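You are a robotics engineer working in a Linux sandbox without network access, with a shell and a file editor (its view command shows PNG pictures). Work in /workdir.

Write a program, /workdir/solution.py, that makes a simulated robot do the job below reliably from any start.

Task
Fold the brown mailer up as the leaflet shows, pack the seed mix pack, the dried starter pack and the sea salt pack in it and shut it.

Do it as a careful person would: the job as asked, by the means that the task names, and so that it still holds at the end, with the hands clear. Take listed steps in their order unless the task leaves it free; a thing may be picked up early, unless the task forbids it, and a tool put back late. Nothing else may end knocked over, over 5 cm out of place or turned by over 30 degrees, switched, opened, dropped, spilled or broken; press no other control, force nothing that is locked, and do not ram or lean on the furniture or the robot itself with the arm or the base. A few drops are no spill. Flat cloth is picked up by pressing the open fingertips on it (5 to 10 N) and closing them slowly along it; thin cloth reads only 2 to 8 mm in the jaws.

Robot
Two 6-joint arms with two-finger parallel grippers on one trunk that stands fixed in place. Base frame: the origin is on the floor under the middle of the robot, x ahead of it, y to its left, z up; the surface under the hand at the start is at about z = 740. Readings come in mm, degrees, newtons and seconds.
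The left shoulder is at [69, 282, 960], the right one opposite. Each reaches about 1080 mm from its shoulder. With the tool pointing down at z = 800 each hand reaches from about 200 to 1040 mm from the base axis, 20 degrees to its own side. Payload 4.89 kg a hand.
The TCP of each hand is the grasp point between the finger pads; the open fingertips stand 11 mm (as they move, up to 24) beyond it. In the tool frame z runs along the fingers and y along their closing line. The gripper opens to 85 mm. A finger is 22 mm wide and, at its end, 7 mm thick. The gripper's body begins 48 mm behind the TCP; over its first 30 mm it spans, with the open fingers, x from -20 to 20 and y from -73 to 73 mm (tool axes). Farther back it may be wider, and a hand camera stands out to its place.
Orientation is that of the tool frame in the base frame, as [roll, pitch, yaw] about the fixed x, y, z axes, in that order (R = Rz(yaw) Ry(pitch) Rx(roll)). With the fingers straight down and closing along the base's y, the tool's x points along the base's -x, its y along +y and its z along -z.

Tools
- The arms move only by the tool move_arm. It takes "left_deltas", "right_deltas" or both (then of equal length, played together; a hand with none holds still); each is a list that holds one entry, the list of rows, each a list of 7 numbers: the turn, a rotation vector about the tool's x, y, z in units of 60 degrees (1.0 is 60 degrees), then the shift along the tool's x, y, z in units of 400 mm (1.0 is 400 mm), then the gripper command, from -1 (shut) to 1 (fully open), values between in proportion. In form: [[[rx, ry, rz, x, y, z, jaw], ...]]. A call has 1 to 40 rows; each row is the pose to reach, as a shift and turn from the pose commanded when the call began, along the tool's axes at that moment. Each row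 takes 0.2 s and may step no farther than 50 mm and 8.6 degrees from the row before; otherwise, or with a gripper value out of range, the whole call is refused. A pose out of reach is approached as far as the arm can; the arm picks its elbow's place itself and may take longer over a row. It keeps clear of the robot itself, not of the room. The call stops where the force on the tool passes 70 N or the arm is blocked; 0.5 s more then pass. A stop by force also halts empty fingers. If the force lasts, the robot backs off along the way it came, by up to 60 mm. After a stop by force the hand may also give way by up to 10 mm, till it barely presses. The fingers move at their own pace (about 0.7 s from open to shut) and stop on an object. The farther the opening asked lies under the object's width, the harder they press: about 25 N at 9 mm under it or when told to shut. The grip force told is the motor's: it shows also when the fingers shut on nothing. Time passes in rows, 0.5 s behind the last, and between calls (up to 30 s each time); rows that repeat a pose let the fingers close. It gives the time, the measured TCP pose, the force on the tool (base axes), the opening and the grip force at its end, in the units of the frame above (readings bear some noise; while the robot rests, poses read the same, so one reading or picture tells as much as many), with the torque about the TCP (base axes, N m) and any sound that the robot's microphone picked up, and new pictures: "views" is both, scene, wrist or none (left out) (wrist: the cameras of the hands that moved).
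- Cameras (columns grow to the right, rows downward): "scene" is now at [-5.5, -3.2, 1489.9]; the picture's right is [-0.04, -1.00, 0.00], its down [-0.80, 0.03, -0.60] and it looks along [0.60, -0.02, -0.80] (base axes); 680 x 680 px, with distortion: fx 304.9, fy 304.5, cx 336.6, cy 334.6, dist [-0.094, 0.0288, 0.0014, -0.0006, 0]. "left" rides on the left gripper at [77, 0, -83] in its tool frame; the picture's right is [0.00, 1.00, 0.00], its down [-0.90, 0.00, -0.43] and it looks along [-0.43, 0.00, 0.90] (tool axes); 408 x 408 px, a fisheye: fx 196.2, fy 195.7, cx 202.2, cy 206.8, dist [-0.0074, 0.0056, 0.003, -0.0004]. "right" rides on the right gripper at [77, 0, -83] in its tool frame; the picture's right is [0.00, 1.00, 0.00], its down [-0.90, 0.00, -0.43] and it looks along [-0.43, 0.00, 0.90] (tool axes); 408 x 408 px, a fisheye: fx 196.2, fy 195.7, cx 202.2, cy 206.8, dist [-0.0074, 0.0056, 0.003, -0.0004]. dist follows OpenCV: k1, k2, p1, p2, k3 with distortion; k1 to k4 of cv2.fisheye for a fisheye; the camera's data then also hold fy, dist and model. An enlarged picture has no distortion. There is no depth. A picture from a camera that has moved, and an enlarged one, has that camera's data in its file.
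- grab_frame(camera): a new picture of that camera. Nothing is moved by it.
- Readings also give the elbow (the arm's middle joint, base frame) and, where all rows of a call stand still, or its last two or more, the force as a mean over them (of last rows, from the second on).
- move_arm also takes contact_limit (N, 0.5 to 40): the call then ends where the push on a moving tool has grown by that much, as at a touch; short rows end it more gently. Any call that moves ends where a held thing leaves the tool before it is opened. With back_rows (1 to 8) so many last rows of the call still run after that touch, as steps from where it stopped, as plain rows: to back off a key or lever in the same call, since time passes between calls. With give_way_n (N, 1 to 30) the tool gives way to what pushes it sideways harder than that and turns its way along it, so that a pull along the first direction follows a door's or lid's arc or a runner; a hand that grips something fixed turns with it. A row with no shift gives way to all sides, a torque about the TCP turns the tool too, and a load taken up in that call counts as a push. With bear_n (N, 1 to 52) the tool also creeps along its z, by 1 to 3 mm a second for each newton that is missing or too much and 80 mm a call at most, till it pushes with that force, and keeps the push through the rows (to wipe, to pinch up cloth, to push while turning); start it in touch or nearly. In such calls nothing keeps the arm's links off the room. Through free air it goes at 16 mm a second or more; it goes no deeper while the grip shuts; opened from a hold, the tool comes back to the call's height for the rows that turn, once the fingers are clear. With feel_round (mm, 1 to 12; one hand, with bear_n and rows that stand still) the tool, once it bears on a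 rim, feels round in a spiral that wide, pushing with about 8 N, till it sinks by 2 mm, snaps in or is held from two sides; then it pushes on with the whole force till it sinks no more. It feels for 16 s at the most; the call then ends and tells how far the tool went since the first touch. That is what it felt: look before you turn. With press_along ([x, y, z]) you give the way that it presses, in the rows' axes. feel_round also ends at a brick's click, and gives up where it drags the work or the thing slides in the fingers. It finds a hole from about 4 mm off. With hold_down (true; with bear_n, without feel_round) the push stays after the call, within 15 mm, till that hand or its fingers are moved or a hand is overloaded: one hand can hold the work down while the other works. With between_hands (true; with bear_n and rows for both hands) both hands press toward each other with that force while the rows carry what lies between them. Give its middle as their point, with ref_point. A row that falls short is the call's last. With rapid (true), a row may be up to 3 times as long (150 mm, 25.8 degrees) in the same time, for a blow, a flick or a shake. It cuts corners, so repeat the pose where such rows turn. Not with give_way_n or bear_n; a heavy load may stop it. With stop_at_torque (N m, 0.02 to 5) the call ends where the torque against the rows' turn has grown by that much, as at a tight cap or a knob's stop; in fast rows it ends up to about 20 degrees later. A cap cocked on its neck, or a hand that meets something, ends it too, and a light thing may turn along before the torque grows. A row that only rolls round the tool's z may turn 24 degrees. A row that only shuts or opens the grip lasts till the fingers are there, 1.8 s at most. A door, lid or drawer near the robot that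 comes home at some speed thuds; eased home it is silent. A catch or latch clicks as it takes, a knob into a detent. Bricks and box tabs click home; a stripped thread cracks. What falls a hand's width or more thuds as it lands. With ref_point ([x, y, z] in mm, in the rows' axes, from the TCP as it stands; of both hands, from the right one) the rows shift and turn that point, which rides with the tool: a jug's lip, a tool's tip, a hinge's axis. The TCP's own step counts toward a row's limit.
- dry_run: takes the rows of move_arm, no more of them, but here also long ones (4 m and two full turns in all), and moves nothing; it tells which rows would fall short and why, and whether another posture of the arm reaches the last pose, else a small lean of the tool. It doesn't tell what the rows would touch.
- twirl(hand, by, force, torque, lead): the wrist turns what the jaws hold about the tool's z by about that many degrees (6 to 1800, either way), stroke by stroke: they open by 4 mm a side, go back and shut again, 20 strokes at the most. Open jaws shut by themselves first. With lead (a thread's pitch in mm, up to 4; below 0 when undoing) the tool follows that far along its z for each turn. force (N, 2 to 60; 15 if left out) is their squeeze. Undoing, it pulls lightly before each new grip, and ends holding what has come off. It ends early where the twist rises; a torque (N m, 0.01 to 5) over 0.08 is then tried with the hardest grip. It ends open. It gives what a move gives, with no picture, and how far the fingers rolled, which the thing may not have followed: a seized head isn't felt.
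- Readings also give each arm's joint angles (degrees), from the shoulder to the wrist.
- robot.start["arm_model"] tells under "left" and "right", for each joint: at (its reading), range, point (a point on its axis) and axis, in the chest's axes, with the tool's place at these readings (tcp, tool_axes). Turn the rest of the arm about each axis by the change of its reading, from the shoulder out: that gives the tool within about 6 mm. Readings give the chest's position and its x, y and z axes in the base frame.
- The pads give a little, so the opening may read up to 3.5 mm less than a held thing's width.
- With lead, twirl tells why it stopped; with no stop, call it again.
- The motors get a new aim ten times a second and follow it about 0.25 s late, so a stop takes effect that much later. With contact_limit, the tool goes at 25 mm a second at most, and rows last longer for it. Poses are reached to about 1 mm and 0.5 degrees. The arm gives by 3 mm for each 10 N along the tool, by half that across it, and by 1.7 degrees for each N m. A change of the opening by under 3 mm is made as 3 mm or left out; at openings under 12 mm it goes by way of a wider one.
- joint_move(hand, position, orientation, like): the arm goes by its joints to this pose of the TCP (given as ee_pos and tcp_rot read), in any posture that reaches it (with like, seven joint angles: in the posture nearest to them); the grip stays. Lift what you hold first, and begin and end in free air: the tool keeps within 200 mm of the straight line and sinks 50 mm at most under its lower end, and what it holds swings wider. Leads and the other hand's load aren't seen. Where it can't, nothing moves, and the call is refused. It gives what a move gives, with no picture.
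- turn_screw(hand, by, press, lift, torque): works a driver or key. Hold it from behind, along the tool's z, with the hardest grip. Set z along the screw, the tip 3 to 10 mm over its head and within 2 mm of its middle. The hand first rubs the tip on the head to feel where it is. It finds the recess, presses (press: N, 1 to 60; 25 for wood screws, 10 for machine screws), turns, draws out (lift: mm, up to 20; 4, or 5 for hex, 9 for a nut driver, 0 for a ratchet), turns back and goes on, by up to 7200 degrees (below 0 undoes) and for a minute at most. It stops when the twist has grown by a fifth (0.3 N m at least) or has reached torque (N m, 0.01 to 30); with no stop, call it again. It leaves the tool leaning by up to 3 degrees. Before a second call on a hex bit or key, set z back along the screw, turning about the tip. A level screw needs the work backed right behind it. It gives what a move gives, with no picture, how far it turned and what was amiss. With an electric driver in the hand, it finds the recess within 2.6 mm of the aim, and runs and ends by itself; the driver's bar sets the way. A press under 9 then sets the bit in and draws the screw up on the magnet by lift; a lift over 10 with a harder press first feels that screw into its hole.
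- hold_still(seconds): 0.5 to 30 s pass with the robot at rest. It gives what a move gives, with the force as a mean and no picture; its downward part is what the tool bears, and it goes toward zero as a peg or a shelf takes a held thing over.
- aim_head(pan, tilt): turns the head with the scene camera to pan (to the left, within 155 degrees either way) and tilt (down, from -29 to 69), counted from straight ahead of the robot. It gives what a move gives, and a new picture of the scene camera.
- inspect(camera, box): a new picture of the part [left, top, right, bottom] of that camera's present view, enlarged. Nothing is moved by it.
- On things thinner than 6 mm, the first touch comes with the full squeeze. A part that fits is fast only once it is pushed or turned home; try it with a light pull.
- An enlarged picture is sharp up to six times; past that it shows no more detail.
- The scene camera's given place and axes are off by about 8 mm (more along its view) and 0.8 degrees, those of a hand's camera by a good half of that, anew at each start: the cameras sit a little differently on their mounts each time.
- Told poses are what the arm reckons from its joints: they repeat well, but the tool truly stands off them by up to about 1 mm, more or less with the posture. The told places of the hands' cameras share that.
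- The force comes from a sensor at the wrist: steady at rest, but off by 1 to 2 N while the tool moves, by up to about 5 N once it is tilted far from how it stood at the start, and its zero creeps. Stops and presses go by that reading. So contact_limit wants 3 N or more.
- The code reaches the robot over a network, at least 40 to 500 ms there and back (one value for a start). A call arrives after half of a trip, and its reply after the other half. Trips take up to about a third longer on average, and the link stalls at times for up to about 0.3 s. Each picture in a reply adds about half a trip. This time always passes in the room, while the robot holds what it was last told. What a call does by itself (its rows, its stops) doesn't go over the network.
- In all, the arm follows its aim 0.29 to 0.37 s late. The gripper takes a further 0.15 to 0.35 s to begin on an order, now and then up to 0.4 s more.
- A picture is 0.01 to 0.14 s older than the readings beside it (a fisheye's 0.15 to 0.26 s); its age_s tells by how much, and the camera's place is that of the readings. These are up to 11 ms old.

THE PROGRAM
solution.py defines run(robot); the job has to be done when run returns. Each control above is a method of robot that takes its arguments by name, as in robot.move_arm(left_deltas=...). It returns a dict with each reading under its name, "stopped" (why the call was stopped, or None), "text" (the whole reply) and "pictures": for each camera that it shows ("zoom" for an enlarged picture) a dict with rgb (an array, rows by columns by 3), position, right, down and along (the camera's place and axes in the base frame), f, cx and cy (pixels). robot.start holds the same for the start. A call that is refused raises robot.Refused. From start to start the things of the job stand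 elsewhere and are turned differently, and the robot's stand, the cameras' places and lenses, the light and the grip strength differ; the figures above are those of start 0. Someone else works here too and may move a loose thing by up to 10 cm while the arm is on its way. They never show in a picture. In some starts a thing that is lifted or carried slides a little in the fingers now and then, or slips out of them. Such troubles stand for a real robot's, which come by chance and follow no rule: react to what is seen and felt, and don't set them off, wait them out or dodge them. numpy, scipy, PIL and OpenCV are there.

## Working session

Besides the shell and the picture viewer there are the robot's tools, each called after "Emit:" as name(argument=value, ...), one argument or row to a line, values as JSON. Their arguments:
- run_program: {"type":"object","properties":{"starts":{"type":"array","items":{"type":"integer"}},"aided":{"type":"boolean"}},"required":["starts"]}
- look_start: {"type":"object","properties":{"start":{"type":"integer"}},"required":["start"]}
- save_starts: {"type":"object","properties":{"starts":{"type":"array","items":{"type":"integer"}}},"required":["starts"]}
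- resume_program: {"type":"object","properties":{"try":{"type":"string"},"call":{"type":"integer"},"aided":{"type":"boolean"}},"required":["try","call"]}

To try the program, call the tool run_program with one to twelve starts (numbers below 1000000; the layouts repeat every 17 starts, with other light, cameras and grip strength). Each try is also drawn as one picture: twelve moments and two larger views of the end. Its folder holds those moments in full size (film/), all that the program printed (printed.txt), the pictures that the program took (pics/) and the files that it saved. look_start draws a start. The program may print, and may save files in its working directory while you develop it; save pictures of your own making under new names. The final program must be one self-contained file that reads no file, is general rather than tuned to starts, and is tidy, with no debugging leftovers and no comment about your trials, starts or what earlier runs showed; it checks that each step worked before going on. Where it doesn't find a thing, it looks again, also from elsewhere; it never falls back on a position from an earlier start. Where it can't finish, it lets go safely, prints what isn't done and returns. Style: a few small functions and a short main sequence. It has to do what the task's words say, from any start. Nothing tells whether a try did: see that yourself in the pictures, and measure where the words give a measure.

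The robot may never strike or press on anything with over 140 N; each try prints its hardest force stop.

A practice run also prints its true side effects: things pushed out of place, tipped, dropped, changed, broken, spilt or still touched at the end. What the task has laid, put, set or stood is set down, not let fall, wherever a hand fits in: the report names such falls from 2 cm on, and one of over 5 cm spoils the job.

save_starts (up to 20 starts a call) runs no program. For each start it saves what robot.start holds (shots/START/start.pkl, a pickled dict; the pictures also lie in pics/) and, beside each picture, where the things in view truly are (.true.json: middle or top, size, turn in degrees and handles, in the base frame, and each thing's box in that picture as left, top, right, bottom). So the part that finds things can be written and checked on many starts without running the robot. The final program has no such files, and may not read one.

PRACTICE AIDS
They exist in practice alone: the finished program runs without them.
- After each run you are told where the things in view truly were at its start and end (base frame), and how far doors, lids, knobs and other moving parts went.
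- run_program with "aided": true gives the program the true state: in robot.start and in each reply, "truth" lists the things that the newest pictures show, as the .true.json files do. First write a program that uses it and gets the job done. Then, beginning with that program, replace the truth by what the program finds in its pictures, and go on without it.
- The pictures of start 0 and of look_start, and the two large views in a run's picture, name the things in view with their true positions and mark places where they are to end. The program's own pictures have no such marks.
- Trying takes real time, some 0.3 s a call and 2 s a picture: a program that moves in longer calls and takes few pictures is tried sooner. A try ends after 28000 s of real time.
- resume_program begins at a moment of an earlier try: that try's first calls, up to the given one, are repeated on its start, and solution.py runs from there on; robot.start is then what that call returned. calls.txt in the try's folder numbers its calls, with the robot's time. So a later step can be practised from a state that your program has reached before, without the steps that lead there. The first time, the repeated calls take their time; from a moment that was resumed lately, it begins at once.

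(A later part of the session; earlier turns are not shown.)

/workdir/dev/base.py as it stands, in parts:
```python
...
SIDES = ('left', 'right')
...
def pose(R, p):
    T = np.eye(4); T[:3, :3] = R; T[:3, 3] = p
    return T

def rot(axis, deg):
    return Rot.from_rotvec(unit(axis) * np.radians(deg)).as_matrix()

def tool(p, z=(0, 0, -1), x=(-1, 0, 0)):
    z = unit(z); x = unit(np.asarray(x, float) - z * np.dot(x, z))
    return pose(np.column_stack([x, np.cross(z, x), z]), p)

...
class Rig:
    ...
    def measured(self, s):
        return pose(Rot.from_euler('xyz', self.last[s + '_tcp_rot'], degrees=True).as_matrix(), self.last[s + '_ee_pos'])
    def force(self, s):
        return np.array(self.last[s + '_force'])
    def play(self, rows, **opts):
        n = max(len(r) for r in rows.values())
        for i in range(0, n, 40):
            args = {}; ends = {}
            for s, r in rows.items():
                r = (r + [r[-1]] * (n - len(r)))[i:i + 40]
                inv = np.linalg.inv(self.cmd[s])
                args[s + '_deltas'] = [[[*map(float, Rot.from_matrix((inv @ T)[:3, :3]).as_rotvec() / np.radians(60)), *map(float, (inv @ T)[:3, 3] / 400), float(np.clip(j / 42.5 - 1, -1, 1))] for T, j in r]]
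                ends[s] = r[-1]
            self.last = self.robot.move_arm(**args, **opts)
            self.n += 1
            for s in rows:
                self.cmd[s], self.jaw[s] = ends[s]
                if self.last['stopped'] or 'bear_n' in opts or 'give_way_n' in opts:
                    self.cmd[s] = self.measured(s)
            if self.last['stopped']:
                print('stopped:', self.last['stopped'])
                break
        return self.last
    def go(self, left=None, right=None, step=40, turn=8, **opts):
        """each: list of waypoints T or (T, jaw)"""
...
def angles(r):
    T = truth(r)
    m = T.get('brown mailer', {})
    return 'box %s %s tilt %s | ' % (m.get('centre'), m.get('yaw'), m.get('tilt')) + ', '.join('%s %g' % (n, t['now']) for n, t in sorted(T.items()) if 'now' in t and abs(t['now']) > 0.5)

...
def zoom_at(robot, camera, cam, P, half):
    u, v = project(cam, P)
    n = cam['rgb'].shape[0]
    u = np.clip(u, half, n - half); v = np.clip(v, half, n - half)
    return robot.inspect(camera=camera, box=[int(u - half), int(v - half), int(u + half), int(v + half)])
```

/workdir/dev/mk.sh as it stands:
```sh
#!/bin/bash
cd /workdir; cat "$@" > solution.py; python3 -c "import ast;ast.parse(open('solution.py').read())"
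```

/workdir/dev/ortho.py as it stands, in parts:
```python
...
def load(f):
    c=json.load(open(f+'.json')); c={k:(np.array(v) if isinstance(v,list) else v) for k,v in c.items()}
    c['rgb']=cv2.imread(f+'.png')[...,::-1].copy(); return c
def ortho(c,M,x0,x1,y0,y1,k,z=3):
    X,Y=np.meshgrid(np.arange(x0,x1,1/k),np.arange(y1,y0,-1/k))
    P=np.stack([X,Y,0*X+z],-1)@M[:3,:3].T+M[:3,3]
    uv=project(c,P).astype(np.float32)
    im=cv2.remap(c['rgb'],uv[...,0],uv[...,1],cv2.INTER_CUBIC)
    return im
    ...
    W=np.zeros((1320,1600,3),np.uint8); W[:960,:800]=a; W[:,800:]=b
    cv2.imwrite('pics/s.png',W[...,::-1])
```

Emit:
run_program(
  starts=[0],
  aided=true,
)

```text
start 0: the program ran to its end; ended at 33 s after 19 calls; force stops 0; side effects: kit box is still touched; picture: runs/004_start0/film.png
truly, at the start (base frame, mm): brown mailer middle [648.0, 32.0, 741.0], turned -101.0 degrees; seed mix pack middle [888.0, 271.0, 748.0], turned -126.0 degrees; brown mailer inside top [652.0, 31.0, 743.0], turned -101.0 degrees; dried starter pack middle [587.0, 361.0, 748.0], turned -53.0 degrees; sea salt pack middle [667.0, -329.0, 748.0], turned -10.0 degrees; brown mailer right inner wall middle [608.0, -185.0, 741.0], turned to 0.0 degrees (shut 90.0, open 0.0); brown mailer right front ear middle [527.0, -81.0, 741.0], turned to -0.0 degrees (shut 90.0, open 0.0); brown mailer right wall top middle [615.0, -148.0, 741.0], turned to 0.0 degrees (shut 90.0, open 0.0); brown mailer right outer wall middle [622.0, -109.0, 741.0], turned to 0.0 degrees (shut 90.0, open 0.0); brown mailer left inner wall middle [689.0, 249.0, 741.0], turned to 0.0 degrees (shut 90.0, open 0.0); brown mailer left wall top middle [682.0, 212.0, 741.0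], turned to 0.0 degrees (shut 90.0, open 0.0); brown mailer left front ear middle [576.0, 182.0, 741.0], turned to -0.0 degrees (shut 90.0, open 0.0); brown mailer left outer wall middle [675.0, 174.0, 741.0], turned to 0.0 degrees (shut 90.0, open 0.0); brown mailer right back ear middle [720.0, -117.0, 741.0], turned to 0.0 degrees (shut 90.0, open 0.0); brown mailer front wall middle [551.0, 50.0, 741.0], turned to 0.0 degrees (shut 90.0, open 0.0); brown mailer left back ear middle [769.0, 146.0, 741.0], turned to 0.0 degrees (shut 90.0, open 0.0)
truly, at the end (base frame, mm): brown mailer middle [649.0, 32.0, 741.0], turned -101.0 degrees; seed mix pack middle [888.0, 271.0, 748.0], turned -126.0 degrees; brown mailer inside top [652.0, 31.0, 743.0], turned -101.0 degrees; dried starter pack middle [587.0, 361.0, 748.0], turned -53.0 degrees; sea salt pack middle [667.0, -329.0, 748.0], turned -10.0 degrees; brown mailer right inner wall middle [608.0, -185.0, 742.0], turned to 0.0 degrees (shut 90.0, open 0.0); brown mailer right wall top middle [615.0, -148.0, 742.0], turned to -0.0 degrees (shut 90.0, open 0.0); brown mailer left outer wall middle [675.0, 174.0, 741.0], turned to 0.0 degrees (shut 90.0, open 0.0); brown mailer front wall middle [551.0, 50.0, 741.0], turned to 0.0 degrees (shut 90.0, open 0.0); brown mailer back wall middle [746.0, 14.0, 741.0], turned to 0.0 degrees (shut 90.0, open 0.0); brown mailer right outer wall middle [622.0, -109.0, 742.0], turned to 0.0 degrees (shut 90.0, open 0.0); brown mailer left back ear middle [770.0, 145.0, 741.0], turned to 0.0 degrees (shut 90.0, open 0.0); brown mailer left front ear middle [577.0, 182.0, 741.0], turned to 0.0 degrees (shut 90.0, open 0.0); brown mailer left wall top middle [682.0, 212.0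, 741.0], turned to -0.0 degrees (shut 90.0, open 0.0); brown mailer right back ear middle [720.0, -118.0, 741.0], turned to 0.0 degrees (shut 90.0, open 0.0); brown mailer right front ear middle [527.0, -81.0, 742.0], turned to 0.0 degrees (shut 90.0, open 0.0)
truly, parts that move: brown mailer right inner wall turns from 90 (shut) to 0 (open) degrees: 0 at the start, 0 to 0 on the way, 0 at the end; brown mailer right front ear turns from 90 (shut) to 0 (open) degrees: -0 at the start, -0 to -0 on the way, 0 at the end; brown mailer right wall top turns from 90 (shut) to 0 (open) degrees: 0 at the start, 0 to 0 on the way, -0 at the end; brown mailer right outer wall turns from 90 (shut) to 0 (open) degrees: 0 at the start, 0 to 0 on the way, 0 at the end; brown mailer left inner wall turns from 90 (shut) to 0 (open) degrees: 0 at the start, 0 to 0 on the way, -0 at the end; brown mailer left wall top turns from 90 (shut) to 0 (open) degrees: 0 at the start, 0 to 0 on the way, -0 at the end; brown mailer left front ear turns from 90 (shut) to 0 (open) degrees: -0 at the start, -0 to -0 on the way, 0 at the end; brown mailer left outer wall turns from 90 (shut) to 0 (open) degrees: 0 at the start, 0 to 0 on the way, 0 at the end
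] None
clock: 11.1
left_ee_pos: [655.6, 70.9, 766.2]
left_tcp_rot: [-180.0, -0.1, 169.5]
left_force: [-3.3, 2.7, 13.4]
left_mean force: [-3.69, 2.68, 13.95]
left_still pressing with: 15
left_ft_torque: [-0.08, 0.15, 0.0]
left_width: 0.0
left_finger_force: 15.1
left_joint angles: [19.2, 42.7, 0.0, 89.7, 132.3, 90.0, 8.7]
left_elbow: [330.0, 318.8, 1271.9]
right_ee_pos: [594.6, -253.3, 763.9]
right_tcp_rot: [-180.0, 0.1, 169.3]
right_force: [-0.2, -0.2, 0.9]
right_mean force: [-0.17, -0.23, 1.03]
right_ft_torque: [0.02, -0.01, 0.04]
right_width: 0.0
right_finger_force: 17.8
right_joint angles: [3.5, 30.7, 0.0, 114.0, 144.8, 90.0, 14.1]
right_elbow: [276.0, -399.7, 1325.1]
left joints allow a turn about the tool's z of: [180.0, -160.0]
chest position: [-0.2, -0.1, 960.2]
chest axes: [[1.0, 0.0, 0.0004], [0.0, 1.0, 0.0], [-0.0004, 0.0, 1.0]]
head pan, tilt: [-2.3, 52.9]
still call 5 [290.3  -0.1  23.9] F [ 0.2 -0.3  1.1] FL [-2.1 -4.5 15.7] None
still call 5 [-39.5   0.3  26.2] F [-2.1 -4.5 15.7] FL [-2.1 -4.5 15.7] None
up call 6 [290.7  -0.2  24.3] F [ 0.3 -0.1  1. ] FL [-1.9 -4.3 15.4] None
up call 7 [290.7  -0.1  24.2] F [ 0.1 -0.2  0.9] FL [-2.  -4.4 15.5] None
up call 8 [290.5  -0.5  25.7] F [0.1 0.1 0.8] FL [-2.2 -4.3 15.3] None
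up call 9 [290.5  -0.5  25.7] F [ 0.4 -0.   0.8] FL [-2.  -4.4 15.6] None
up call 10 [290.5  -0.5  25.7] F [-0.1 -0.   0.8] FL [-2.2 -4.3 15.4] None
stopped: stopped in row 24 (right hand): the force on the tool changed by as much as was asked; the commanded pose now lies on the row's line, as far along as the tool got
touch edge call 11 [259.5  -0.7  26.6] F [-0.1 -0.3  1.5] FL [-2.  -4.1 15.1] stopped in row 24 (right hand): the force on the tool changed by as much as was asked; the commanded pose now lies on the row's line, as far along as the tool got
still call 12 [259.5  -0.7  26.6] F [-0.3 -0.2  1.3] FL [-2.2 -4.3 15.4] None
lift 3 call 13 [259.5   0.5  26.7] F [ 0.9 -0.1  0.3] FL [-1.7 -4.2 15.5] None
box [648.0, 32.0, 741.0] -101.0 tilt 0 | 
lift 6 call 14 [259.3  -0.2  30.5] F [ 0.8 -0.1 -0.4] FL [-1.7 -4.  15.2] None
box [648.0, 32.0, 741.0] -101.0 tilt 0 | 
lift 10 call 15 [258.5   0.2  34.9] F [ 0.2 -0.3 -0.2] FL [-1.7 -3.8 15.1] None
box [648.0, 32.0, 741.0] -101.0 tilt 0 | 
lift 15 call 16 [257.4   0.3  41.2] F [ 0.9 -0.1 -0.3] FL [-1.9 -3.9 14.9] None
box [648.0, 32.0, 741.0] -101.0 tilt 0 | 
lift 20 call 17 [255.3   0.2  47. ] F [ 0.8 -0.7 -0.3] FL [-2.1 -4.  15.6] None
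box [649.0, 32.0, 741.0] -101.0 tilt 0 |
```

```bash
cd /workdir; d=$(ls -d runs/* | tail -1); cat $d/printed.txt | grep -v -e joint -e elbow -e chest -e head
```

```text
stopped: stopped in row 10 (right hand): the force on the tool changed by as much as was asked; the commanded pose now lies on the row's line, as far along as the tool got
touch table call 3 [290.2   0.2  23.6] F [0.2 0.1 1.2] FL [-0.1 -0.  -0.4] stopped in row 10 (right hand): the force on the tool changed by as much as was asked; the commanded pose now lies on the row's line, as far along as the tool got
clock: 6.4
left_ee_pos: [655.2, 70.9, 775.4]
left_tcp_rot: [-180.0, -0.1, 169.5]
left_force: [0.0, 0.1, -0.4]
left_ft_torque: [-0.02, 0.0, 0.0]
left_width: 0.0
left_finger_force: 14.9
right_ee_pos: [594.8, -253.3, 763.6]
right_tcp_rot: [-180.0, 0.1, 169.3]
right_force: [0.1, -0.2, 1.2]
right_ft_torque: [0.04, 0.03, 0.04]
right_width: 0.0
right_finger_force: 17.8
stopped in row 10 (right hand): the force on the tool changed by as much as was asked; the commanded pose now lies on the row's line, as far along as the tool got
stopped: stopped in row 9 (left hand): the force on the tool changed by as much as was asked; the commanded pose now lies on the row's line, as far along as the tool got
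touch base call 4 [-39.6   0.3  26.5] F [-0.8  0.3  0.5] FL [-0.8  0.3  0.5] stopped in row 9 (left hand): the force on the tool changed by as much as was asked; the commanded pose now lies on the row's line, as far along as the tool got
hold call 5 [-39.6   0.3  26.2] F [-2.  -3.7 13.4] FL [-2.  -3.7 13.4] None
clock: 11.1
left_ee_pos: [655.6, 70.9, 766.2]
left_tcp_rot: [-180.0, -0.1, 169.5]
left_force: [-3.3, 2.7, 13.4]
left_mean force: [-3.69, 2.68, 13.95]
left_still pressing with: 15
left_ft_torque: [-0.08, 0.15, 0.0]
left_width: 0.0
left_finger_force: 15.1
right_ee_pos: [594.6, -253.3, 763.9]
right_tcp_rot: [-180.0, 0.1, 169.3]
right_force: [-0.2, -0.2, 0.9]
right_mean force: [-0.17, -0.23, 1.03]
right_ft_torque: [0.02, -0.01, 0.04]
right_width: 0.0
right_finger_force: 17.8
still call 5 [290.3  -0.1  23.9] F [ 0.2 -0.3  1.1] FL [-2.1 -4.5 15.7] None
still call 5 [-39.5   0.3  26.2] F [-2.1 -4.5 15.7] FL [-2.1 -4.5 15.7] None
up call 6 [290.7  -0.2  24.3] F [ 0.3 -0.1  1. ] FL [-1.9 -4.3 15.4] None
up call 7 [290.7  -0.1  24.2] F [ 0.1 -0.2  0.9] FL [-2.  -4.4 15.5] None
up call 8 [290.5  -0.5  25.7] F [0.1 0.1 0.8] FL [-2.2 -4.3 15.3] None
up call 9 [290.5  -0.5  25.7] F [ 0.4 -0.   0.8] FL [-2.  -4.4 15.6] None
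up call 10 [290.5  -0.5  25.7] F [-0.1 -0.   0.8] FL [-2.2 -4.3 15.4] None
stopped: stopped in row 24 (right hand): the force on the tool changed by as much as was asked; the commanded pose now lies on the row's line, as far along as the tool got
touch edge call 11 [259.5  -0.7  26.6] F [-0.1 -0.3  1.5] FL [-2.  -4.1 15.1] stopped in row 24 (right hand): the force on the tool changed by as much as was asked; the commanded pose now lies on the row's line, as far along as the tool got
still call 12 [259.5  -0.7  26.6] F [-0.3 -0.2  1.3] FL [-2.2 -4.3 15.4] None
lift 3 call 13 [259.5   0.5  26.7] F [ 0.9 -0.1  0.3] FL [-1.7 -4.2 15.5] None
box [648.0, 32.0, 741.0] -101.0 tilt 0 | 
lift 6 call 14 [259.3  -0.2  30.5] F [ 0.8 -0.1 -0.4] FL [-1.7 -4.  15.2] None
box [648.0, 32.0, 741.0] -101.0 tilt 0 | 
lift 10 call 15 [258.5   0.2  34.9] F [ 0.2 -0.3 -0.2] FL [-1.7 -3.8 15.1] None
box [648.0, 32.0, 741.0] -101.0 tilt 0 | 
lift 15 call 16 [257.4   0.3  41.2] F [ 0.9 -0.1 -0.3] FL [-1.9 -3.9 14.9] None
box [648.0, 32.0, 741.0] -101.0 tilt 0 | 
lift 20 call 17 [255.3   0.2  47. ] F [ 0.8 -0.7 -0.3] FL [-2.1 -4.  15.6] None
box [649.0, 32.0, 741.0] -101.0 tilt 0 | 
```

```bash
cd /workdir; cat > dev/o2.py <<'EOF'
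import sys; sys.path.insert(0,'dev')
from ortho import *
M=pose(rot((0,0,1),-90),[0,0,740])
W=np.zeros((5*300,4*420,3),np.uint8)
for s in range(17):
    c=load(f'shots/{s}/pics/000_scene')
    im=ortho(c,M,-700,700,250,1250,0.3,z=0)[:300,:420].copy()
    for y in range(300,1250,100):
        cv2.line(im,(0,int((1250-y)*.3)),(420,int((1250-y)*.3)),(255,0,0) if y%500==0 else (255,255,0),1) if y in(400,500,600,1000) else None
    cv2.line(im,(210,0),(210,300),(255,0,0),1)
    cv2.putText(im,str(s),(5,20),0,.7,(0,255,0),2)
    W[s//4*300:s//4*300+300,s%4*420:s%4*420+420]=im
cv2.imwrite('pics/s.png',W[...,::-1])
EOF
python3 dev/o2.py; python3 -c "
import pickle
for s in range(17):
    d=pickle.load(open(f'/workdir/shots/{s}/start.pkl','rb')); print(s,d['left_ee_pos'],d['left_tcp_rot'],d['right_ee_pos'],d['right_tcp_rot'],d['head pan, tilt'],d['chest position'],d['pictures']['scene']['position'],d['pictures']['scene']['f'])
"
```

```text
0 [605.6, 321.5, 1021.3] [-180.0, 0.0, -180.0] [538.1, -156.1, 1010.6] [179.9, -0.1, -180.0] [-2.3, 52.9] [0.1, -0.1, 960.2] [  -5.5   -3.2 1489.9] 304.9
1 [562.0, 424.2, 980.2] [179.9, 0.0, 180.0] [551.9, -98.2, 1020.6] [180.0, 0.0, -180.0] [5.8, 47.3] [-0.1, -0.0, 960.2] [   0.     8.8 1498.1] 387.1
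2 [518.4, 495.1, 1026.9] [-180.0, 0.0, -180.0] [554.2, -82.5, 1044.6] [180.0, -0.1, 180.0] [8.2, 53.8] [-0.0, -0.0, 960.0] [  -7.3   11.4 1488.7] 336.8
3 [545.6, 336.4, 987.8] [-180.0, 0.0, 180.0] [534.1, -170.9, 1017.8] [-180.0, 0.1, -179.9] [6.4, 47.8] [0.1, -0.1, 960.0] [-5.0000e-01  9.6000e+00  1.4974e+03] 309.4
4 [685.2, 205.8, 1027.8] [180.0, 0.0, -180.0] [545.8, -264.3, 976.2] [180.0, -0.2, 179.9] [-6.4, 54.7] [0.0, 0.1, 960.1] [  -8.    -8.8 1487.5] 297.1
5 [496.4, 260.4, 1064.3] [-180.0, 0.0, 180.0] [546.7, -124.4, 974.1] [180.0, 0.0, -180.0] [8.7, 44.3] [-0.0, -0.1, 960.0] [   2.3   13.4 1502.7] 310.2
6 [607.2, 405.3, 1064.5] [-180.0, 0.0, -180.0] [632.5, -244.7, 994.7] [-180.0, 0.0, -180.0] [-2.5, 51.5] [-0.1, 0.2, 959.9] [  -4.    -3.6 1491.8] 304.0
7 [542.8, 396.1, 1013.5] [-180.0, 0.0, 180.0] [557.4, -59.5, 1000.3] [180.0, 0.0, 180.0] [5.9, 49.0] [-0.1, 0.1, 959.9] [  -1.7    8.7 1495.5] 324.8
8 [642.1, 314.4, 1007.8] [180.0, 0.0, -180.0] [549.7, -109.7, 1003.7] [-180.0, 0.0, 180.0] [1.2, 52.5] [0.1, 0.1, 960.1] [  -5.     1.7 1490.6] 301.2
9 [662.0, 285.3, 1004.3] [-180.0, 0.0, 180.0] [562.6, -241.9, 1039.1] [180.0, 0.0, 179.9] [-4.5, 51.6] [0.0, -0.0, 960.0] [  -4.2   -6.5 1491.9] 308.7
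10 [599.5, 376.1, 989.5] [-180.0, -0.1, 180.0] [548.1, -115.2, 996.4] [180.0, -0.1, -180.0] [6.3, 50.1] [0.1, -0.1, 959.8] [  -2.9    9.2 1494. ] 341.2
11 [565.3, 482.4, 1071.6] [180.0, 0.0, -180.0] [554.5, -80.5, 1076.5] [-180.0, -0.1, -180.0] [12.4, 46.1] [-0.0, 0.2, 960.2] [-4.0000e-01  1.8800e+01  1.4999e+03] 293.4
12 [583.2, 222.9, 1037.5] [179.8, 0.1, 179.8] [614.4, -296.9, 993.0] [-179.9, 0.1, -179.9] [-1.1, 54.3] [0.0, -0.1, 960.1] [  -7.    -1.6 1488.1] 343.9
13 [488.9, 444.1, 1048.3] [-180.0, 0.0, -179.9] [558.7, -45.1, 1062.3] [180.0, 0.0, 180.0] [13.5, 53.6] [-0.1, -0.0, 959.9] [  -8.4   18.6 1489. ] 339.2
14 [669.3, 287.1, 1027.1] [-180.0, 0.0, 180.0] [573.8, -250.6, 1055.7] [180.0, 0.1, -180.0] [-8.4, 55.7] [-0.1, -0.1, 959.9] [  -9.5  -11.2 1486.1] 358.7
15 [515.6, 315.5, 1064.0] [-180.0, 0.0, -180.0] [552.1, -96.2, 985.5] [180.0, 0.0, 179.9] [9.0, 35.1] [-0.1, -0.0, 960.0] [   9.4   15.1 1517.7] 389.7
16 [598.9, 298.8, 982.5] [-180.0, 0.0, 180.0] [552.6, -95.5, 987.0] [179.9, -0.1, 179.8] [7.3, 50.5] [-0.2, 0.0, 959.9] [  -3.5   10.6 1493.4] 297.5
```

View /workdir/pics/s.png

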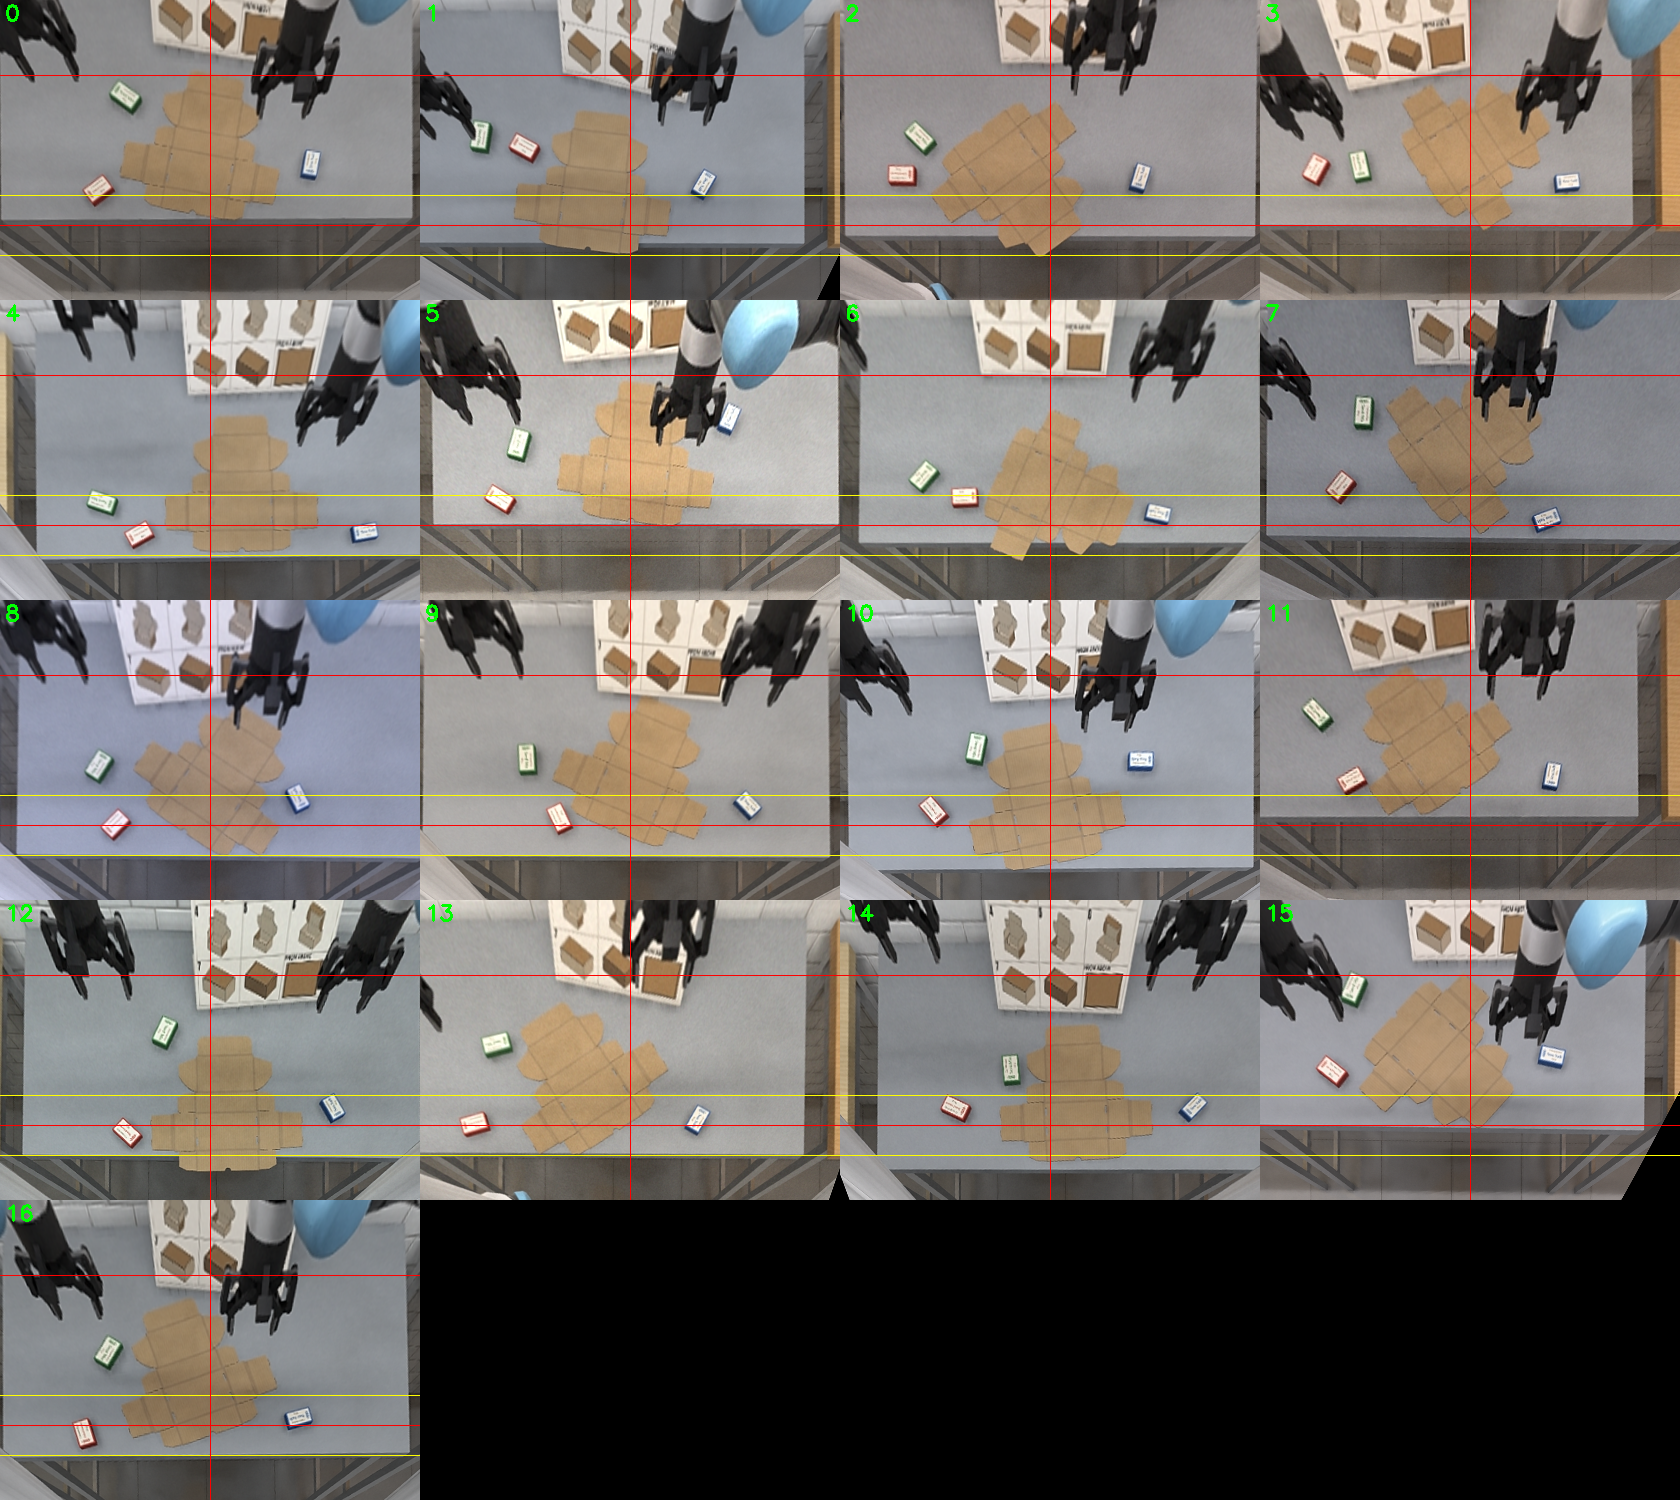

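```bash
cd /workdir; cat > dev/x.py <<'EOF'
class X(Rig):
    def frame(self, M):
        self.M = M; self.Mi = np.linalg.inv(M)
    def P(self, p, z=(0,0,-1), x=(0,-1,0), tip=23.7):
        T = self.M @ tool(p, z, x)
        T[:3,3] -= T[:3,2]*tip
        return T
    def tip(self, s, tip=23.7):
        return (self.Mi @ self.measured(s) @ [0,0,tip,1])[:3]
    def rep(self, tag, look=None):
        out = '%s c%d' % (tag, self.n)
        for s in SIDES:
            out += ' %s %s F%s' % (s[0].upper(), self.tip(s), self.Mi[:3,:3] @ self.force(s))
        for l in self.last['text'].split('\n'):
            if any(k in l for k in ('sound','click','reach','short','heard','thud')): out += ' !! ' + l[:150]
        print(out)
        if look: self.see(look)
    def see(self, cam='scene', p=(0,0,40), half=60):
        self.n += 1
        if cam == 'scene':
            r = zoom_at(self.robot, 'scene', self.robot.start['pictures']['scene'] if not hasattr(self,'scene') else self.scene, (self.M @ [*p,1])[:3], half)
        else:
            r = self.robot.grab_frame(camera=cam)
        print('    ', angles(r))
        return r
    def still(self, t=0.5):
        self.last = self.robot.hold_still(seconds=t); self.n += 1
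    def press(self, s, T, n=15):
        self.go(**{s: T}, contact_limit=3, step=3)
        self.go(**{s: [self.cmd[s]]*4}, bear_n=n, hold_down=True)
EOF
sed -i "s/print('stopped:', self.last\['stopped'\])/print('   stop:', self.last['stopped'][:80])/" dev/base.py
cat > dev/e3.py <<'EOF'
def run(robot):
    g = X(robot); g.frame(pose(rot((0,0,1),-90.2),[553,-108,740])); P = g.P
    xr = (0,-1,0)
    g.go(left=(P((-60,40,40)),0), right=(P((60,-152,40),x=xr),0))
    g.go(left=P((-60,40,8)), right=P((60,-152,5),x=xr))
    g.press('left', P((-60,40,-3)))
    g.go(right=P((60,-152,-3),x=xr), contact_limit=3, step=2); g.rep('table')
    g.go(right=[P((60,-148,0),x=xr)]*2+[P((60,-144.5,0),x=xr)]*4, step=1.5, bear_n=1.5); g.rep('edge')
    g.still(); g.rep('still')
    def at(a, r=69.5):
        a = np.radians(a)
        return P((60,-64-11-r*np.cos(a), r*np.sin(a)), x=xr)
    g.go(right=[at(3),at(6),at(10)], step=2); g.rep('10', 'scene')
    g.go(right=[at(15),at(20),at(25)], step=4); g.rep('25', 'scene')
    def push(a, h=45):   # finger's lower corner/side against the wall's outside
        a = np.radians(a)
        y = -64 - 11 - 1.5 - (71*np.cos(a) if a < np.pi/2 else h/np.tan(a))
        return P((60,y,min(h, 71*np.sin(a)-8)), x=xr)
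    for amax in (60, 90, 115):
        g.go(right=[push(a) for a in range(35,amax+1,5)], step=6); g.rep('max %d'%amax, 'scene')
        g.go(right=P((60,-150,15),x=xr), step=10); g.rep('free', 'scene')
    g.still(10); g.rep('later','scene')
EOF
dev/mk.sh dev/base.py dev/x.py dev/e3.py
cat > dev/p.sh <<'EOF'
#!/bin/bash
cd /workdir; d=$(ls -d runs/* | tail -1); echo $d; cat $d/printed.txt | cut -c1-330
EOF
chmod +x dev/p.sh
```

```text
(no output)
```

Emit:
run_program(
  starts=[4],
  aided=true,
)

```text
start 4: the program ran to its end; ended at 54 s after 25 calls; force stops 0; side effects: kit box is still touched; picture: runs/005_start4/film.png
truly, at the start (base frame, mm): brown mailer middle [553.0, -108.0, 741.0], turned -90.0 degrees; seed mix pack middle [583.0, 359.0, 748.0], turned 71.0 degrees; brown mailer inside top [557.0, -108.0, 743.0], turned -90.0 degrees; dried starter pack middle [474.0, 235.0, 748.0], turned -62.0 degrees; sea salt pack middle [471.0, -516.0, 748.0], turned -81.0 degrees; brown mailer right outer wall middle [553.0, -252.0, 741.0], turned to 0.0 degrees (shut 90.0, open 0.0); brown mailer right wall top middle [553.0, -290.0, 741.0], turned to 0.0 degrees (shut 90.0, open 0.0); brown mailer right inner wall middle [553.0, -329.0, 741.0], turned to 0.0 degrees (shut 90.0, open 0.0); brown mailer right front ear middle [455.0, -241.0, 741.0], turned to -0.0 degrees (shut 90.0, open 0.0); brown mailer right back ear middle [651.0, -241.0, 741.0], turned to 0.0 degrees (shut 90.0, open 0.0); brown mailer front wall middle [454.0, -108.0, 741.0], turned to 0.0 degrees (shut 90.0, open 0.0); brown mailer back wall middle [653.0, -108.0, 741.0], turned to -0.0 degrees (shut 90.0, open 0.0); brown mailer right lid wing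 middle [751.0, -231.0, 741.0], turned to 0.0 degrees (shut 90.0, open 0.0); brown mailer left inner wall middle [553.0, 114.0, 741.0], turned to 0.0 degrees (shut 90.0, open 0.0); brown mailer left back ear middle [651.0, 26.0, 741.0], turned to 0.0 degrees (shut 90.0, open 0.0); brown mailer left wall top middle [553.0, 75.0, 741.0], turned to 0.0 degrees (shut 90.0, open 0.0)
truly, at the end (base frame, mm): brown mailer middle [555.0, -108.0, 741.0], turned -89.0 degrees; seed mix pack middle [583.0, 359.0, 748.0], turned 71.0 degrees; brown mailer inside top [559.0, -108.0, 743.0], turned -89.0 degrees; dried starter pack middle [474.0, 235.0, 748.0], turned -62.0 degrees; sea salt pack middle [471.0, -516.0, 748.0], turned -81.0 degrees; brown mailer front wall middle [456.0, -109.0, 742.0], turned to 1.0 degrees (shut 90.0, open 0.0); brown mailer back wall middle [654.0, -107.0, 741.0], turned to 0.0 degrees (shut 90.0, open 0.0); brown mailer left outer wall middle [553.0, 36.0, 741.0], turned to 0.0 degrees (shut 90.0, open 0.0); brown mailer left back ear middle [652.0, 27.0, 742.0], turned to 0.0 degrees (shut 90.0, open 0.0); brown mailer right front ear middle [458.0, -243.0, 742.0], turned to 0.0 degrees (shut 90.0, open 0.0); brown mailer left wall top middle [553.0, 75.0, 742.0], turned to -0.0 degrees (shut 90.0, open 0.0); brown mailer left front ear middle [455.0, 25.0, 742.0], turned to -0.0 degrees (shut 90.0, open 0.0); brown mailer left inner wall middle [553.0, 113.0, 742.0], turned to -0.0 degrees (shut 90.0, open 0.0); brown mailer lid middle [752.0, -106.0, 741.0], turned to -0.0 degrees (shut 90.0, open 0.0); brown mailer left lid wing middle [752.0, 17.0, 742.0], turned to 0.0 degrees (shut 90.0, open 0.0); brown mailer right outer wall middle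 [556.0, -252.0, 742.0], turned to -0.0 degrees (shut 90.0, open 0.0)
truly, parts that move: brown mailer right outer wall turns from 90 (shut) to 0 (open) degrees: 0 at the start, 0 to 0 on the way, -0 at the end; brown mailer right wall top turns from 90 (shut) to 0 (open) degrees: 0 at the start, 0 to 0 on the way, 0 at the end; brown mailer right inner wall turns from 90 (shut) to 0 (open) degrees: 0 at the start, 0 to 0 on the way, 0 at the end; brown mailer right front ear turns from 90 (shut) to 0 (open) degrees: -0 at the start, -0 to -0 on the way, 0 at the end; brown mailer right back ear turns from 90 (shut) to 0 (open) degrees: 0 at the start, 0 to 0 on the way, 0 at the end; brown mailer front wall turns from 90 (shut) to 0 (open) degrees: 0 at the start, 0 to 1 on the way, 1 at the end; brown mailer back wall turns from 90 (shut) to 0 (open) degrees: -0 at the start, -0 to -0 on the way, 0 at the end; brown mailer right lid wing turns from 90 (shut) to 0 (open) degrees: 0 at the start, 0 to 0 on the way, 0 at the end
   stop: stopped in row 4 (left hand): the force on the tool changed by as much as was as
   stop: stopped in row 4 (right hand): the force on the tool changed by as much as was a
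table c5 L [-59.9  39.8   2.6] F[-3.4 -3.9 15.6] R [  60.2 -152.5   -0.6] F[0.4 0.1 0.4]
edge c6 L [-59.6  40.4   2.6] F[-3.3 -4.2 15.6] R [  60.  -145.    -0.5] F[ 0.4 -2.1  0.2]
still c7 L [-59.4  40.5   2.6] F[-3.3 -3.7 15.2] R [  60.2 -144.9   -0.5] F[ 0.9 -2.2  0. ]
10 c8 L [-59.4  41.    2.6] F[-0.2 -1.8 13.6] R [  60.2 -142.9   12. ] F[ 0.1  0.5 -0.5]
     box [555.0, -108.0, 741.0] -89.0 tilt 0 | front wall 1
25 c10 L [-59.4  41.    2.6] F[ 0.  -1.2 14.1] R [  59.8 -136.8   29.5] F[-0.3  0.1 -0.5]
     box [555.0, -108.0, 741.0] -89.0 tilt 0 | front wall 1
max 60 c12 L [-59.4  41.    2.6] F[-0.3 -1.9 14.2] R [  60.5 -111.3   45. ] F[ 0.1 -0.4 -0.3]
     box [555.0, -108.0, 741.0] -89.0 tilt 0 | front wall 1
free c14 L [-59.4  41.    2.6] F[-0.5 -1.2 14.3] R [  59.3 -149.    14.9] F[-0.   0.3  0.9]
     box [555.0, -108.0, 741.0] -89.0 tilt 0 | front wall 1
max 90 c16 L [-59.4  41.    2.6] F[-0.5 -1.9 14.7] R [ 60.4 -75.9  45.4] F[-0.3  0.1 -0.1]
     box [555.0, -108.0, 741.0] -89.0 tilt 0 | front wall 1
free c18 L [-59.4  41.    2.6] F[-0.3 -1.3 14. ] R [  60.  -149.    15.6] F[ 0.4  1.1 -0.3]
     box [555.0, -108.0, 741.0] -89.0 tilt 0 | front wall 1
max 115 c20 L [-59.4  41.    2.6] F[-0.2 -1.5 14.4] R [ 60.3 -54.8  45.5] F[ 0.4 -0.1 -0.2]
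     box [555.0, -108.0, 741.0] -89.0 tilt 0 | front wall 1
free c22 L [-59.4  41.    2.6] F[-0.3 -1.1 14.1] R [  60.3 -149.4   14.5] F[0.5 0.5 0. ]
     box [555.0, -108.0, 741.0] -89.0 tilt 0 | front wall 1
later c24 L [-59.4  41.    2.6] F[ 0.1 -1.5 14.2] R [  60.3 -149.2   14.6] F[0.2 0.5 0.1]
     box [555.0, -108.0, 741.0] -89.0 tilt 0 | front wall 1
```

```bash
cd /workdir; cat > dev/e3.py <<'EOF'
def run(robot):
    g = X(robot); g.frame(pose(rot((0,0,1),-90.2),[553,-108,740])); P = g.P
    xr = (0,-1,0); X0=25
    zl=(0.3,-0.0,-1)
    g.go(left=(P((-20,55,40),x=(0,1,0),tip=11),85), right=(P((X0,-152,40),x=xr),0)) if False else None
    g.go(left=(P((0,100,40),tip=11),85), right=(P((X0,-152,40),x=xr),0))
    g.go(left=P((0,100,8),tip=11), right=P((X0,-152,5),x=xr))
    g.press('left', P((0,100,-3),tip=11), 25)
    g.go(right=P((X0,-152,-3),x=xr), contact_limit=3, step=2); g.rep('table')
    g.go(right=[P((X0,-148,0),x=xr)]*2+[P((X0,-144,0),x=xr)]*4, step=1.5, bear_n=1.5); g.rep('edge')
    g.still(); g.rep('still')
    def at(a, r=69):
        a = np.radians(a)
        return P((X0,-64-11-r*np.cos(a), r*np.sin(a)), x=xr)
    g.go(right=[at(2),at(4)], step=2); g.rep('4')
    g.go(right=[at(6),at(10)], step=2); g.rep('10', 'scene')
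    g.go(right=[at(15),at(20),at(25)], step=4); g.rep('25', 'scene')
    def push(a, h=45):   # finger's lower corner/side against the wall's outside
        a = np.radians(a)
        y = -64 - 11 - 1.5 - (71*np.cos(a) if a < np.pi/2 else h/np.tan(a))
        return P((X0,y,min(h, 71*np.sin(a)-8)), x=xr)
    for amax in (60, 90, 115):
        g.go(right=[push(a) for a in range(35,amax+1,5)], step=6); g.rep('max %d'%amax, 'scene')
        g.go(right=P((X0,-150,15),x=xr), step=10); g.rep('free', 'scene')
    g.still(10); g.rep('later','scene')
EOF
dev/mk.sh dev/base.py dev/x.py dev/e3.py
```

```text
(no output)
```

Emit:
run_program(
  starts=[4],
  aided=true,
)

```text
start 4: the program ran to its end; ended at 55 s after 26 calls; force stops 0; side effects: kit box back is still touched; picture: runs/006_start4/film.png
truly, at the start (base frame, mm): brown mailer middle [553.0, -108.0, 741.0], turned -90.0 degrees; seed mix pack middle [583.0, 359.0, 748.0], turned 71.0 degrees; brown mailer inside top [557.0, -108.0, 743.0], turned -90.0 degrees; dried starter pack middle [474.0, 235.0, 748.0], turned -62.0 degrees; sea salt pack middle [471.0, -516.0, 748.0], turned -81.0 degrees; brown mailer right outer wall middle [553.0, -252.0, 741.0], turned to 0.0 degrees (shut 90.0, open 0.0); brown mailer right wall top middle [553.0, -290.0, 741.0], turned to 0.0 degrees (shut 90.0, open 0.0); brown mailer right inner wall middle [553.0, -329.0, 741.0], turned to 0.0 degrees (shut 90.0, open 0.0); brown mailer right front ear middle [455.0, -241.0, 741.0], turned to -0.0 degrees (shut 90.0, open 0.0); brown mailer right back ear middle [651.0, -241.0, 741.0], turned to 0.0 degrees (shut 90.0, open 0.0); brown mailer front wall middle [454.0, -108.0, 741.0], turned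 to 0.0 degrees (shut 90.0, open 0.0); brown mailer back wall middle [653.0, -108.0, 741.0], turned to -0.0 degrees (shut 90.0, open 0.0); brown mailer right lid wing middle [751.0, -231.0, 741.0], turned to 0.0 degrees (shut 90.0, open 0.0); brown mailer left inner wall middle [553.0, 114.0, 741.0], turned to 0.0 degrees (shut 90.0, open 0.0); brown mailer left back ear middle [651.0, 26.0, 741.0], turned to 0.0 degrees (shut 90.0, open 0.0); brown mailer left wall top middle [553.0, 75.0, 741.0], turned to 0.0 degrees (shut 90.0, open 0.0)
truly, at the end (base frame, mm): brown mailer middle [558.0, -108.0, 742.0], turned -90.0 degrees; seed mix pack middle [583.0, 359.0, 748.0], turned 71.0 degrees; brown mailer inside top [562.0, -108.0, 743.0], turned -90.0 degrees; dried starter pack middle [474.0, 235.0, 748.0], turned -62.0 degrees; sea salt pack middle [471.0, -516.0, 748.0], turned -81.0 degrees; brown mailer back wall middle [658.0, -108.0, 741.0], turned to -0.0 degrees (shut 90.0, open 0.0); brown mailer front wall middle [461.0, -108.0, 753.0], turned to 18.6 degrees (shut 90.0, open 0.0); brown mailer lid middle [755.0, -108.0, 742.0], turned to 0.1 degrees (shut 90.0, open 0.0); brown mailer right front ear middle [462.0, -242.0, 752.0], turned to -0.0 degrees (shut 90.0, open 0.0); brown mailer right back ear middle [656.0, -242.0, 742.0], turned to 0.0 degrees (shut 90.0, open 0.0); brown mailer left back ear middle [656.0, 26.0, 742.0], turned to 0.0 degrees (shut 90.0, open 0.0); brown mailer right lid wing middle [756.0, -231.0, 742.0], turned to 0.0 degrees (shut 90.0, open 0.0); brown mailer left lid wing middle [756.0, 16.0, 742.0], turned to 0.1 degrees (shut 90.0, open 0.0); brown mailer left front ear middle [461.0, 26.0, 752.0], turned to -0.0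 degrees (shut 90.0, open 0.0); brown mailer right outer wall middle [558.0, -252.0, 742.0], turned to 0.5 degrees (shut 90.0, open 0.0); brown mailer left outer wall middle [558.0, 36.0, 742.0], turned to 0.5 degrees (shut 90.0, open 0.0)
truly, parts that move: brown mailer right outer wall turns from 90 (shut) to 0 (open) degrees: 0 at the start, 0 to 1.2 on the way, 0.5 at the end; brown mailer right wall top turns from 90 (shut) to 0 (open) degrees: 0 at the start, 0 to 0 on the way, 0 at the end; brown mailer right inner wall turns from 90 (shut) to 0 (open) degrees: 0 at the start, 0 to 0 on the way, 0 at the end; brown mailer right front ear turns from 90 (shut) to 0 (open) degrees: -0 at the start, -0 to -0 on the way, -0 at the end; brown mailer right back ear turns from 90 (shut) to 0 (open) degrees: 0 at the start, 0 to 0 on the way, 0 at the end; brown mailer front wall turns from 90 (shut) to 0 (open) degrees: 0 at the start, 0 to 54.1 on the way, 18.6 at the end; brown mailer back wall turns from 90 (shut) to 0 (open) degrees: -0 at the start, -0 to 6.9 on the way, -0 at the end; brown mailer right lid wing turns from 90 (shut) to 0 (open) degrees: 0 at the start, 0 to 0 on the way, 0 at the end
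   stop: stopped in row 4 (left hand): the force on the tool changed by as much as was as
   stop: stopped in row 4 (right hand): the force on the tool changed by as much as was a
table c5 L [  0.7  99.8 -10.9] F[-5.2 -7.7 25.7] R [  24.4 -152.7   -0.4] F[0.2 0.2 0.1]
edge c6 L [  0.7 100.4 -10.6] F[-4.3 -5.6 25.1] R [  25.8 -145.4   -0.7] F[-0.1 -4.5  0.5]
still c7 L [  0.7 100.5 -10.6] F[-4.1 -5.6 25.1] R [  25.8 -145.4   -0.7] F[-0.2 -4.2  0.7]
4 c8 L [  0.9 101.6 -10.7] F[-3.2 -2.7 24.4] R [  25.3 -144.4    4.3] F[ 1.9 -7.1 -0.7]
10 c9 L [  0.9 101.7 -10.7] F[-3.2 -2.2 24.4] R [  25.3 -144.5   11.4] F[ 2.  -6.7 -0.9]
     box [555.0, -108.0, 745.0] -90.0 tilt 3 | back wall 3.2, front wall 1
25 c11 L [  0.9 102.1 -10.7] F[-2.4 -0.3 23.8] R [  25.4 -141.6   28.5] F[  1.6 -15.7   0.8]
     box [556.0, -108.0, 749.0] -90.0 tilt 7 | back wall 6.9, front wall 4.3, left outer wall 1.2, right outer wall 1.2
max 60 c13 L [  0.8 104.9 -10.8] F[-1.8  6.  24.7] R [  25.  -112.7   46.9] F[-0.2 -8.1  4.3]
     box [558.0, -108.0, 741.0] -90.0 tilt 0 | front wall 54.1, left outer wall 0.6, right outer wall 0.6
free c15 L [  0.9 104.8 -10.8] F[-1.9  5.6 24.5] R [  24.6 -148.4   15.6] F[0.1 0.5 0.1]
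     box [558.0, -108.0, 742.0] -90.0 tilt 0 | front wall 25.2
max 90 c17 L [  0.9 104.8 -10.8] F[-2.   5.5 24.4] R [ 24.7 -75.   45.6] F[-0.3 -0.4 -0.3]
     box [558.0, -108.0, 742.0] -90.0 tilt 0 | front wall 25.3
free c19 L [  0.9 104.7 -10.8] F[-2.2  5.6 24.5] R [  25.1 -148.7   14.9] F[0.3 0.8 0.2]
     box [558.0, -108.0, 742.0] -90.0 tilt 0 | front wall 18.6
max 115 c21 L [  0.9 104.7 -10.8] F[-2.2  5.1 25.2] R [ 25.  -53.8  46.1] F[0.1 0.  0.2]
     box [558.0, -108.0, 742.0] -90.0 tilt 0 | front wall 18.6
free c23 L [  0.9 104.7 -10.8] F[-2.1  5.5 24.6] R [  24.6 -148.3   15.4] F[0.1 1.  0. ]
     box [558.0, -108.0, 742.0] -90.0 tilt 0 | front wall 18.6
later c25 L [  0.9 104.6 -10.8] F[-2.1  5.  24.7] R [  24.4 -148.1   15.5] F[0.1 0.9 0.2]
     box [558.0, -108.0, 742.0] -90.0 tilt 0 | front wall 18.6
```

```bash
cd /workdir; cat > dev/e3.py <<'EOF'
def run(robot):
    g = X(robot); g.frame(pose(rot((0,0,1),-90.2),[553,-108,740])); P = g.P
    xr = (0,-1,0); X0=25
    kw=dict(z=(0.35,-0.35,-1), x=(-1,0,0))
    g.go(left=(P((X0,45,40),**kw),0), right=(P((X0,-152,40),x=xr),0))
    g.go(left=P((X0,45,12),**kw), right=P((X0,-152,5),x=xr))
    g.press('left', P((X0,45,-3),**kw), 25)
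    g.go(right=P((X0,-152,-3),x=xr), contact_limit=3, step=2); g.rep('table')
    g.go(right=[P((X0,-148,0),x=xr)]*2+[P((X0,-144,0),x=xr)]*4, step=1.5, bear_n=1.5); g.rep('edge')
    def at(a, r=69):
        a = np.radians(a)
        return P((X0,-64-11-r*np.cos(a), r*np.sin(a)), x=xr)
    g.go(right=[at(2),at(4),at(6),at(10)], step=2); g.rep('10', 'scene')
    g.go(right=[at(15),at(20),at(25)], step=4); g.rep('25', 'scene')
    g.go(right=at(25,85), step=4); g.rep('free', 'scene')
    def push(a, h=45):   # finger's lower corner against the wall's outside
        a = np.radians(a)
        y = -64 - 11 - 1.5 - (71*np.cos(a) if a < np.pi/2 else h/np.tan(a))
        return P((X0,y,min(h, 71*np.sin(a)-12)), x=xr)
    def over(a, r=55):
        a = np.radians(a)
        return P((X0,-64-11-r*np.cos(a)-1.5, r*np.sin(a)+1.5), x=xr)
    g.go(right=P((X0,-155,1),x=xr), step=10)
    g.go(right=P((X0,-144,1),x=xr), step=3)
    g.go(right=[at(a,68) for a in range(4,40,4)], step=6)
    for amax in (45, 60, 75, 90, 105, 120, 135, 150):
        g.go(right=[push(a) for a in range(40,min(amax,90)+1,5)]+[over(a) for a in range(95,amax+1,5)], step=8); g.still(); g.rep('max %d'%amax, 'scene')
        if amax>90: g.go(right=over(100), step=10)
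        g.go(right=P((X0,-150,12),x=xr), step=10); g.rep('free', 'scene')
    g.still(20); g.rep('later','scene')
EOF
dev/mk.sh dev/base.py dev/x.py dev/e3.py
```

```text
(no output)
```

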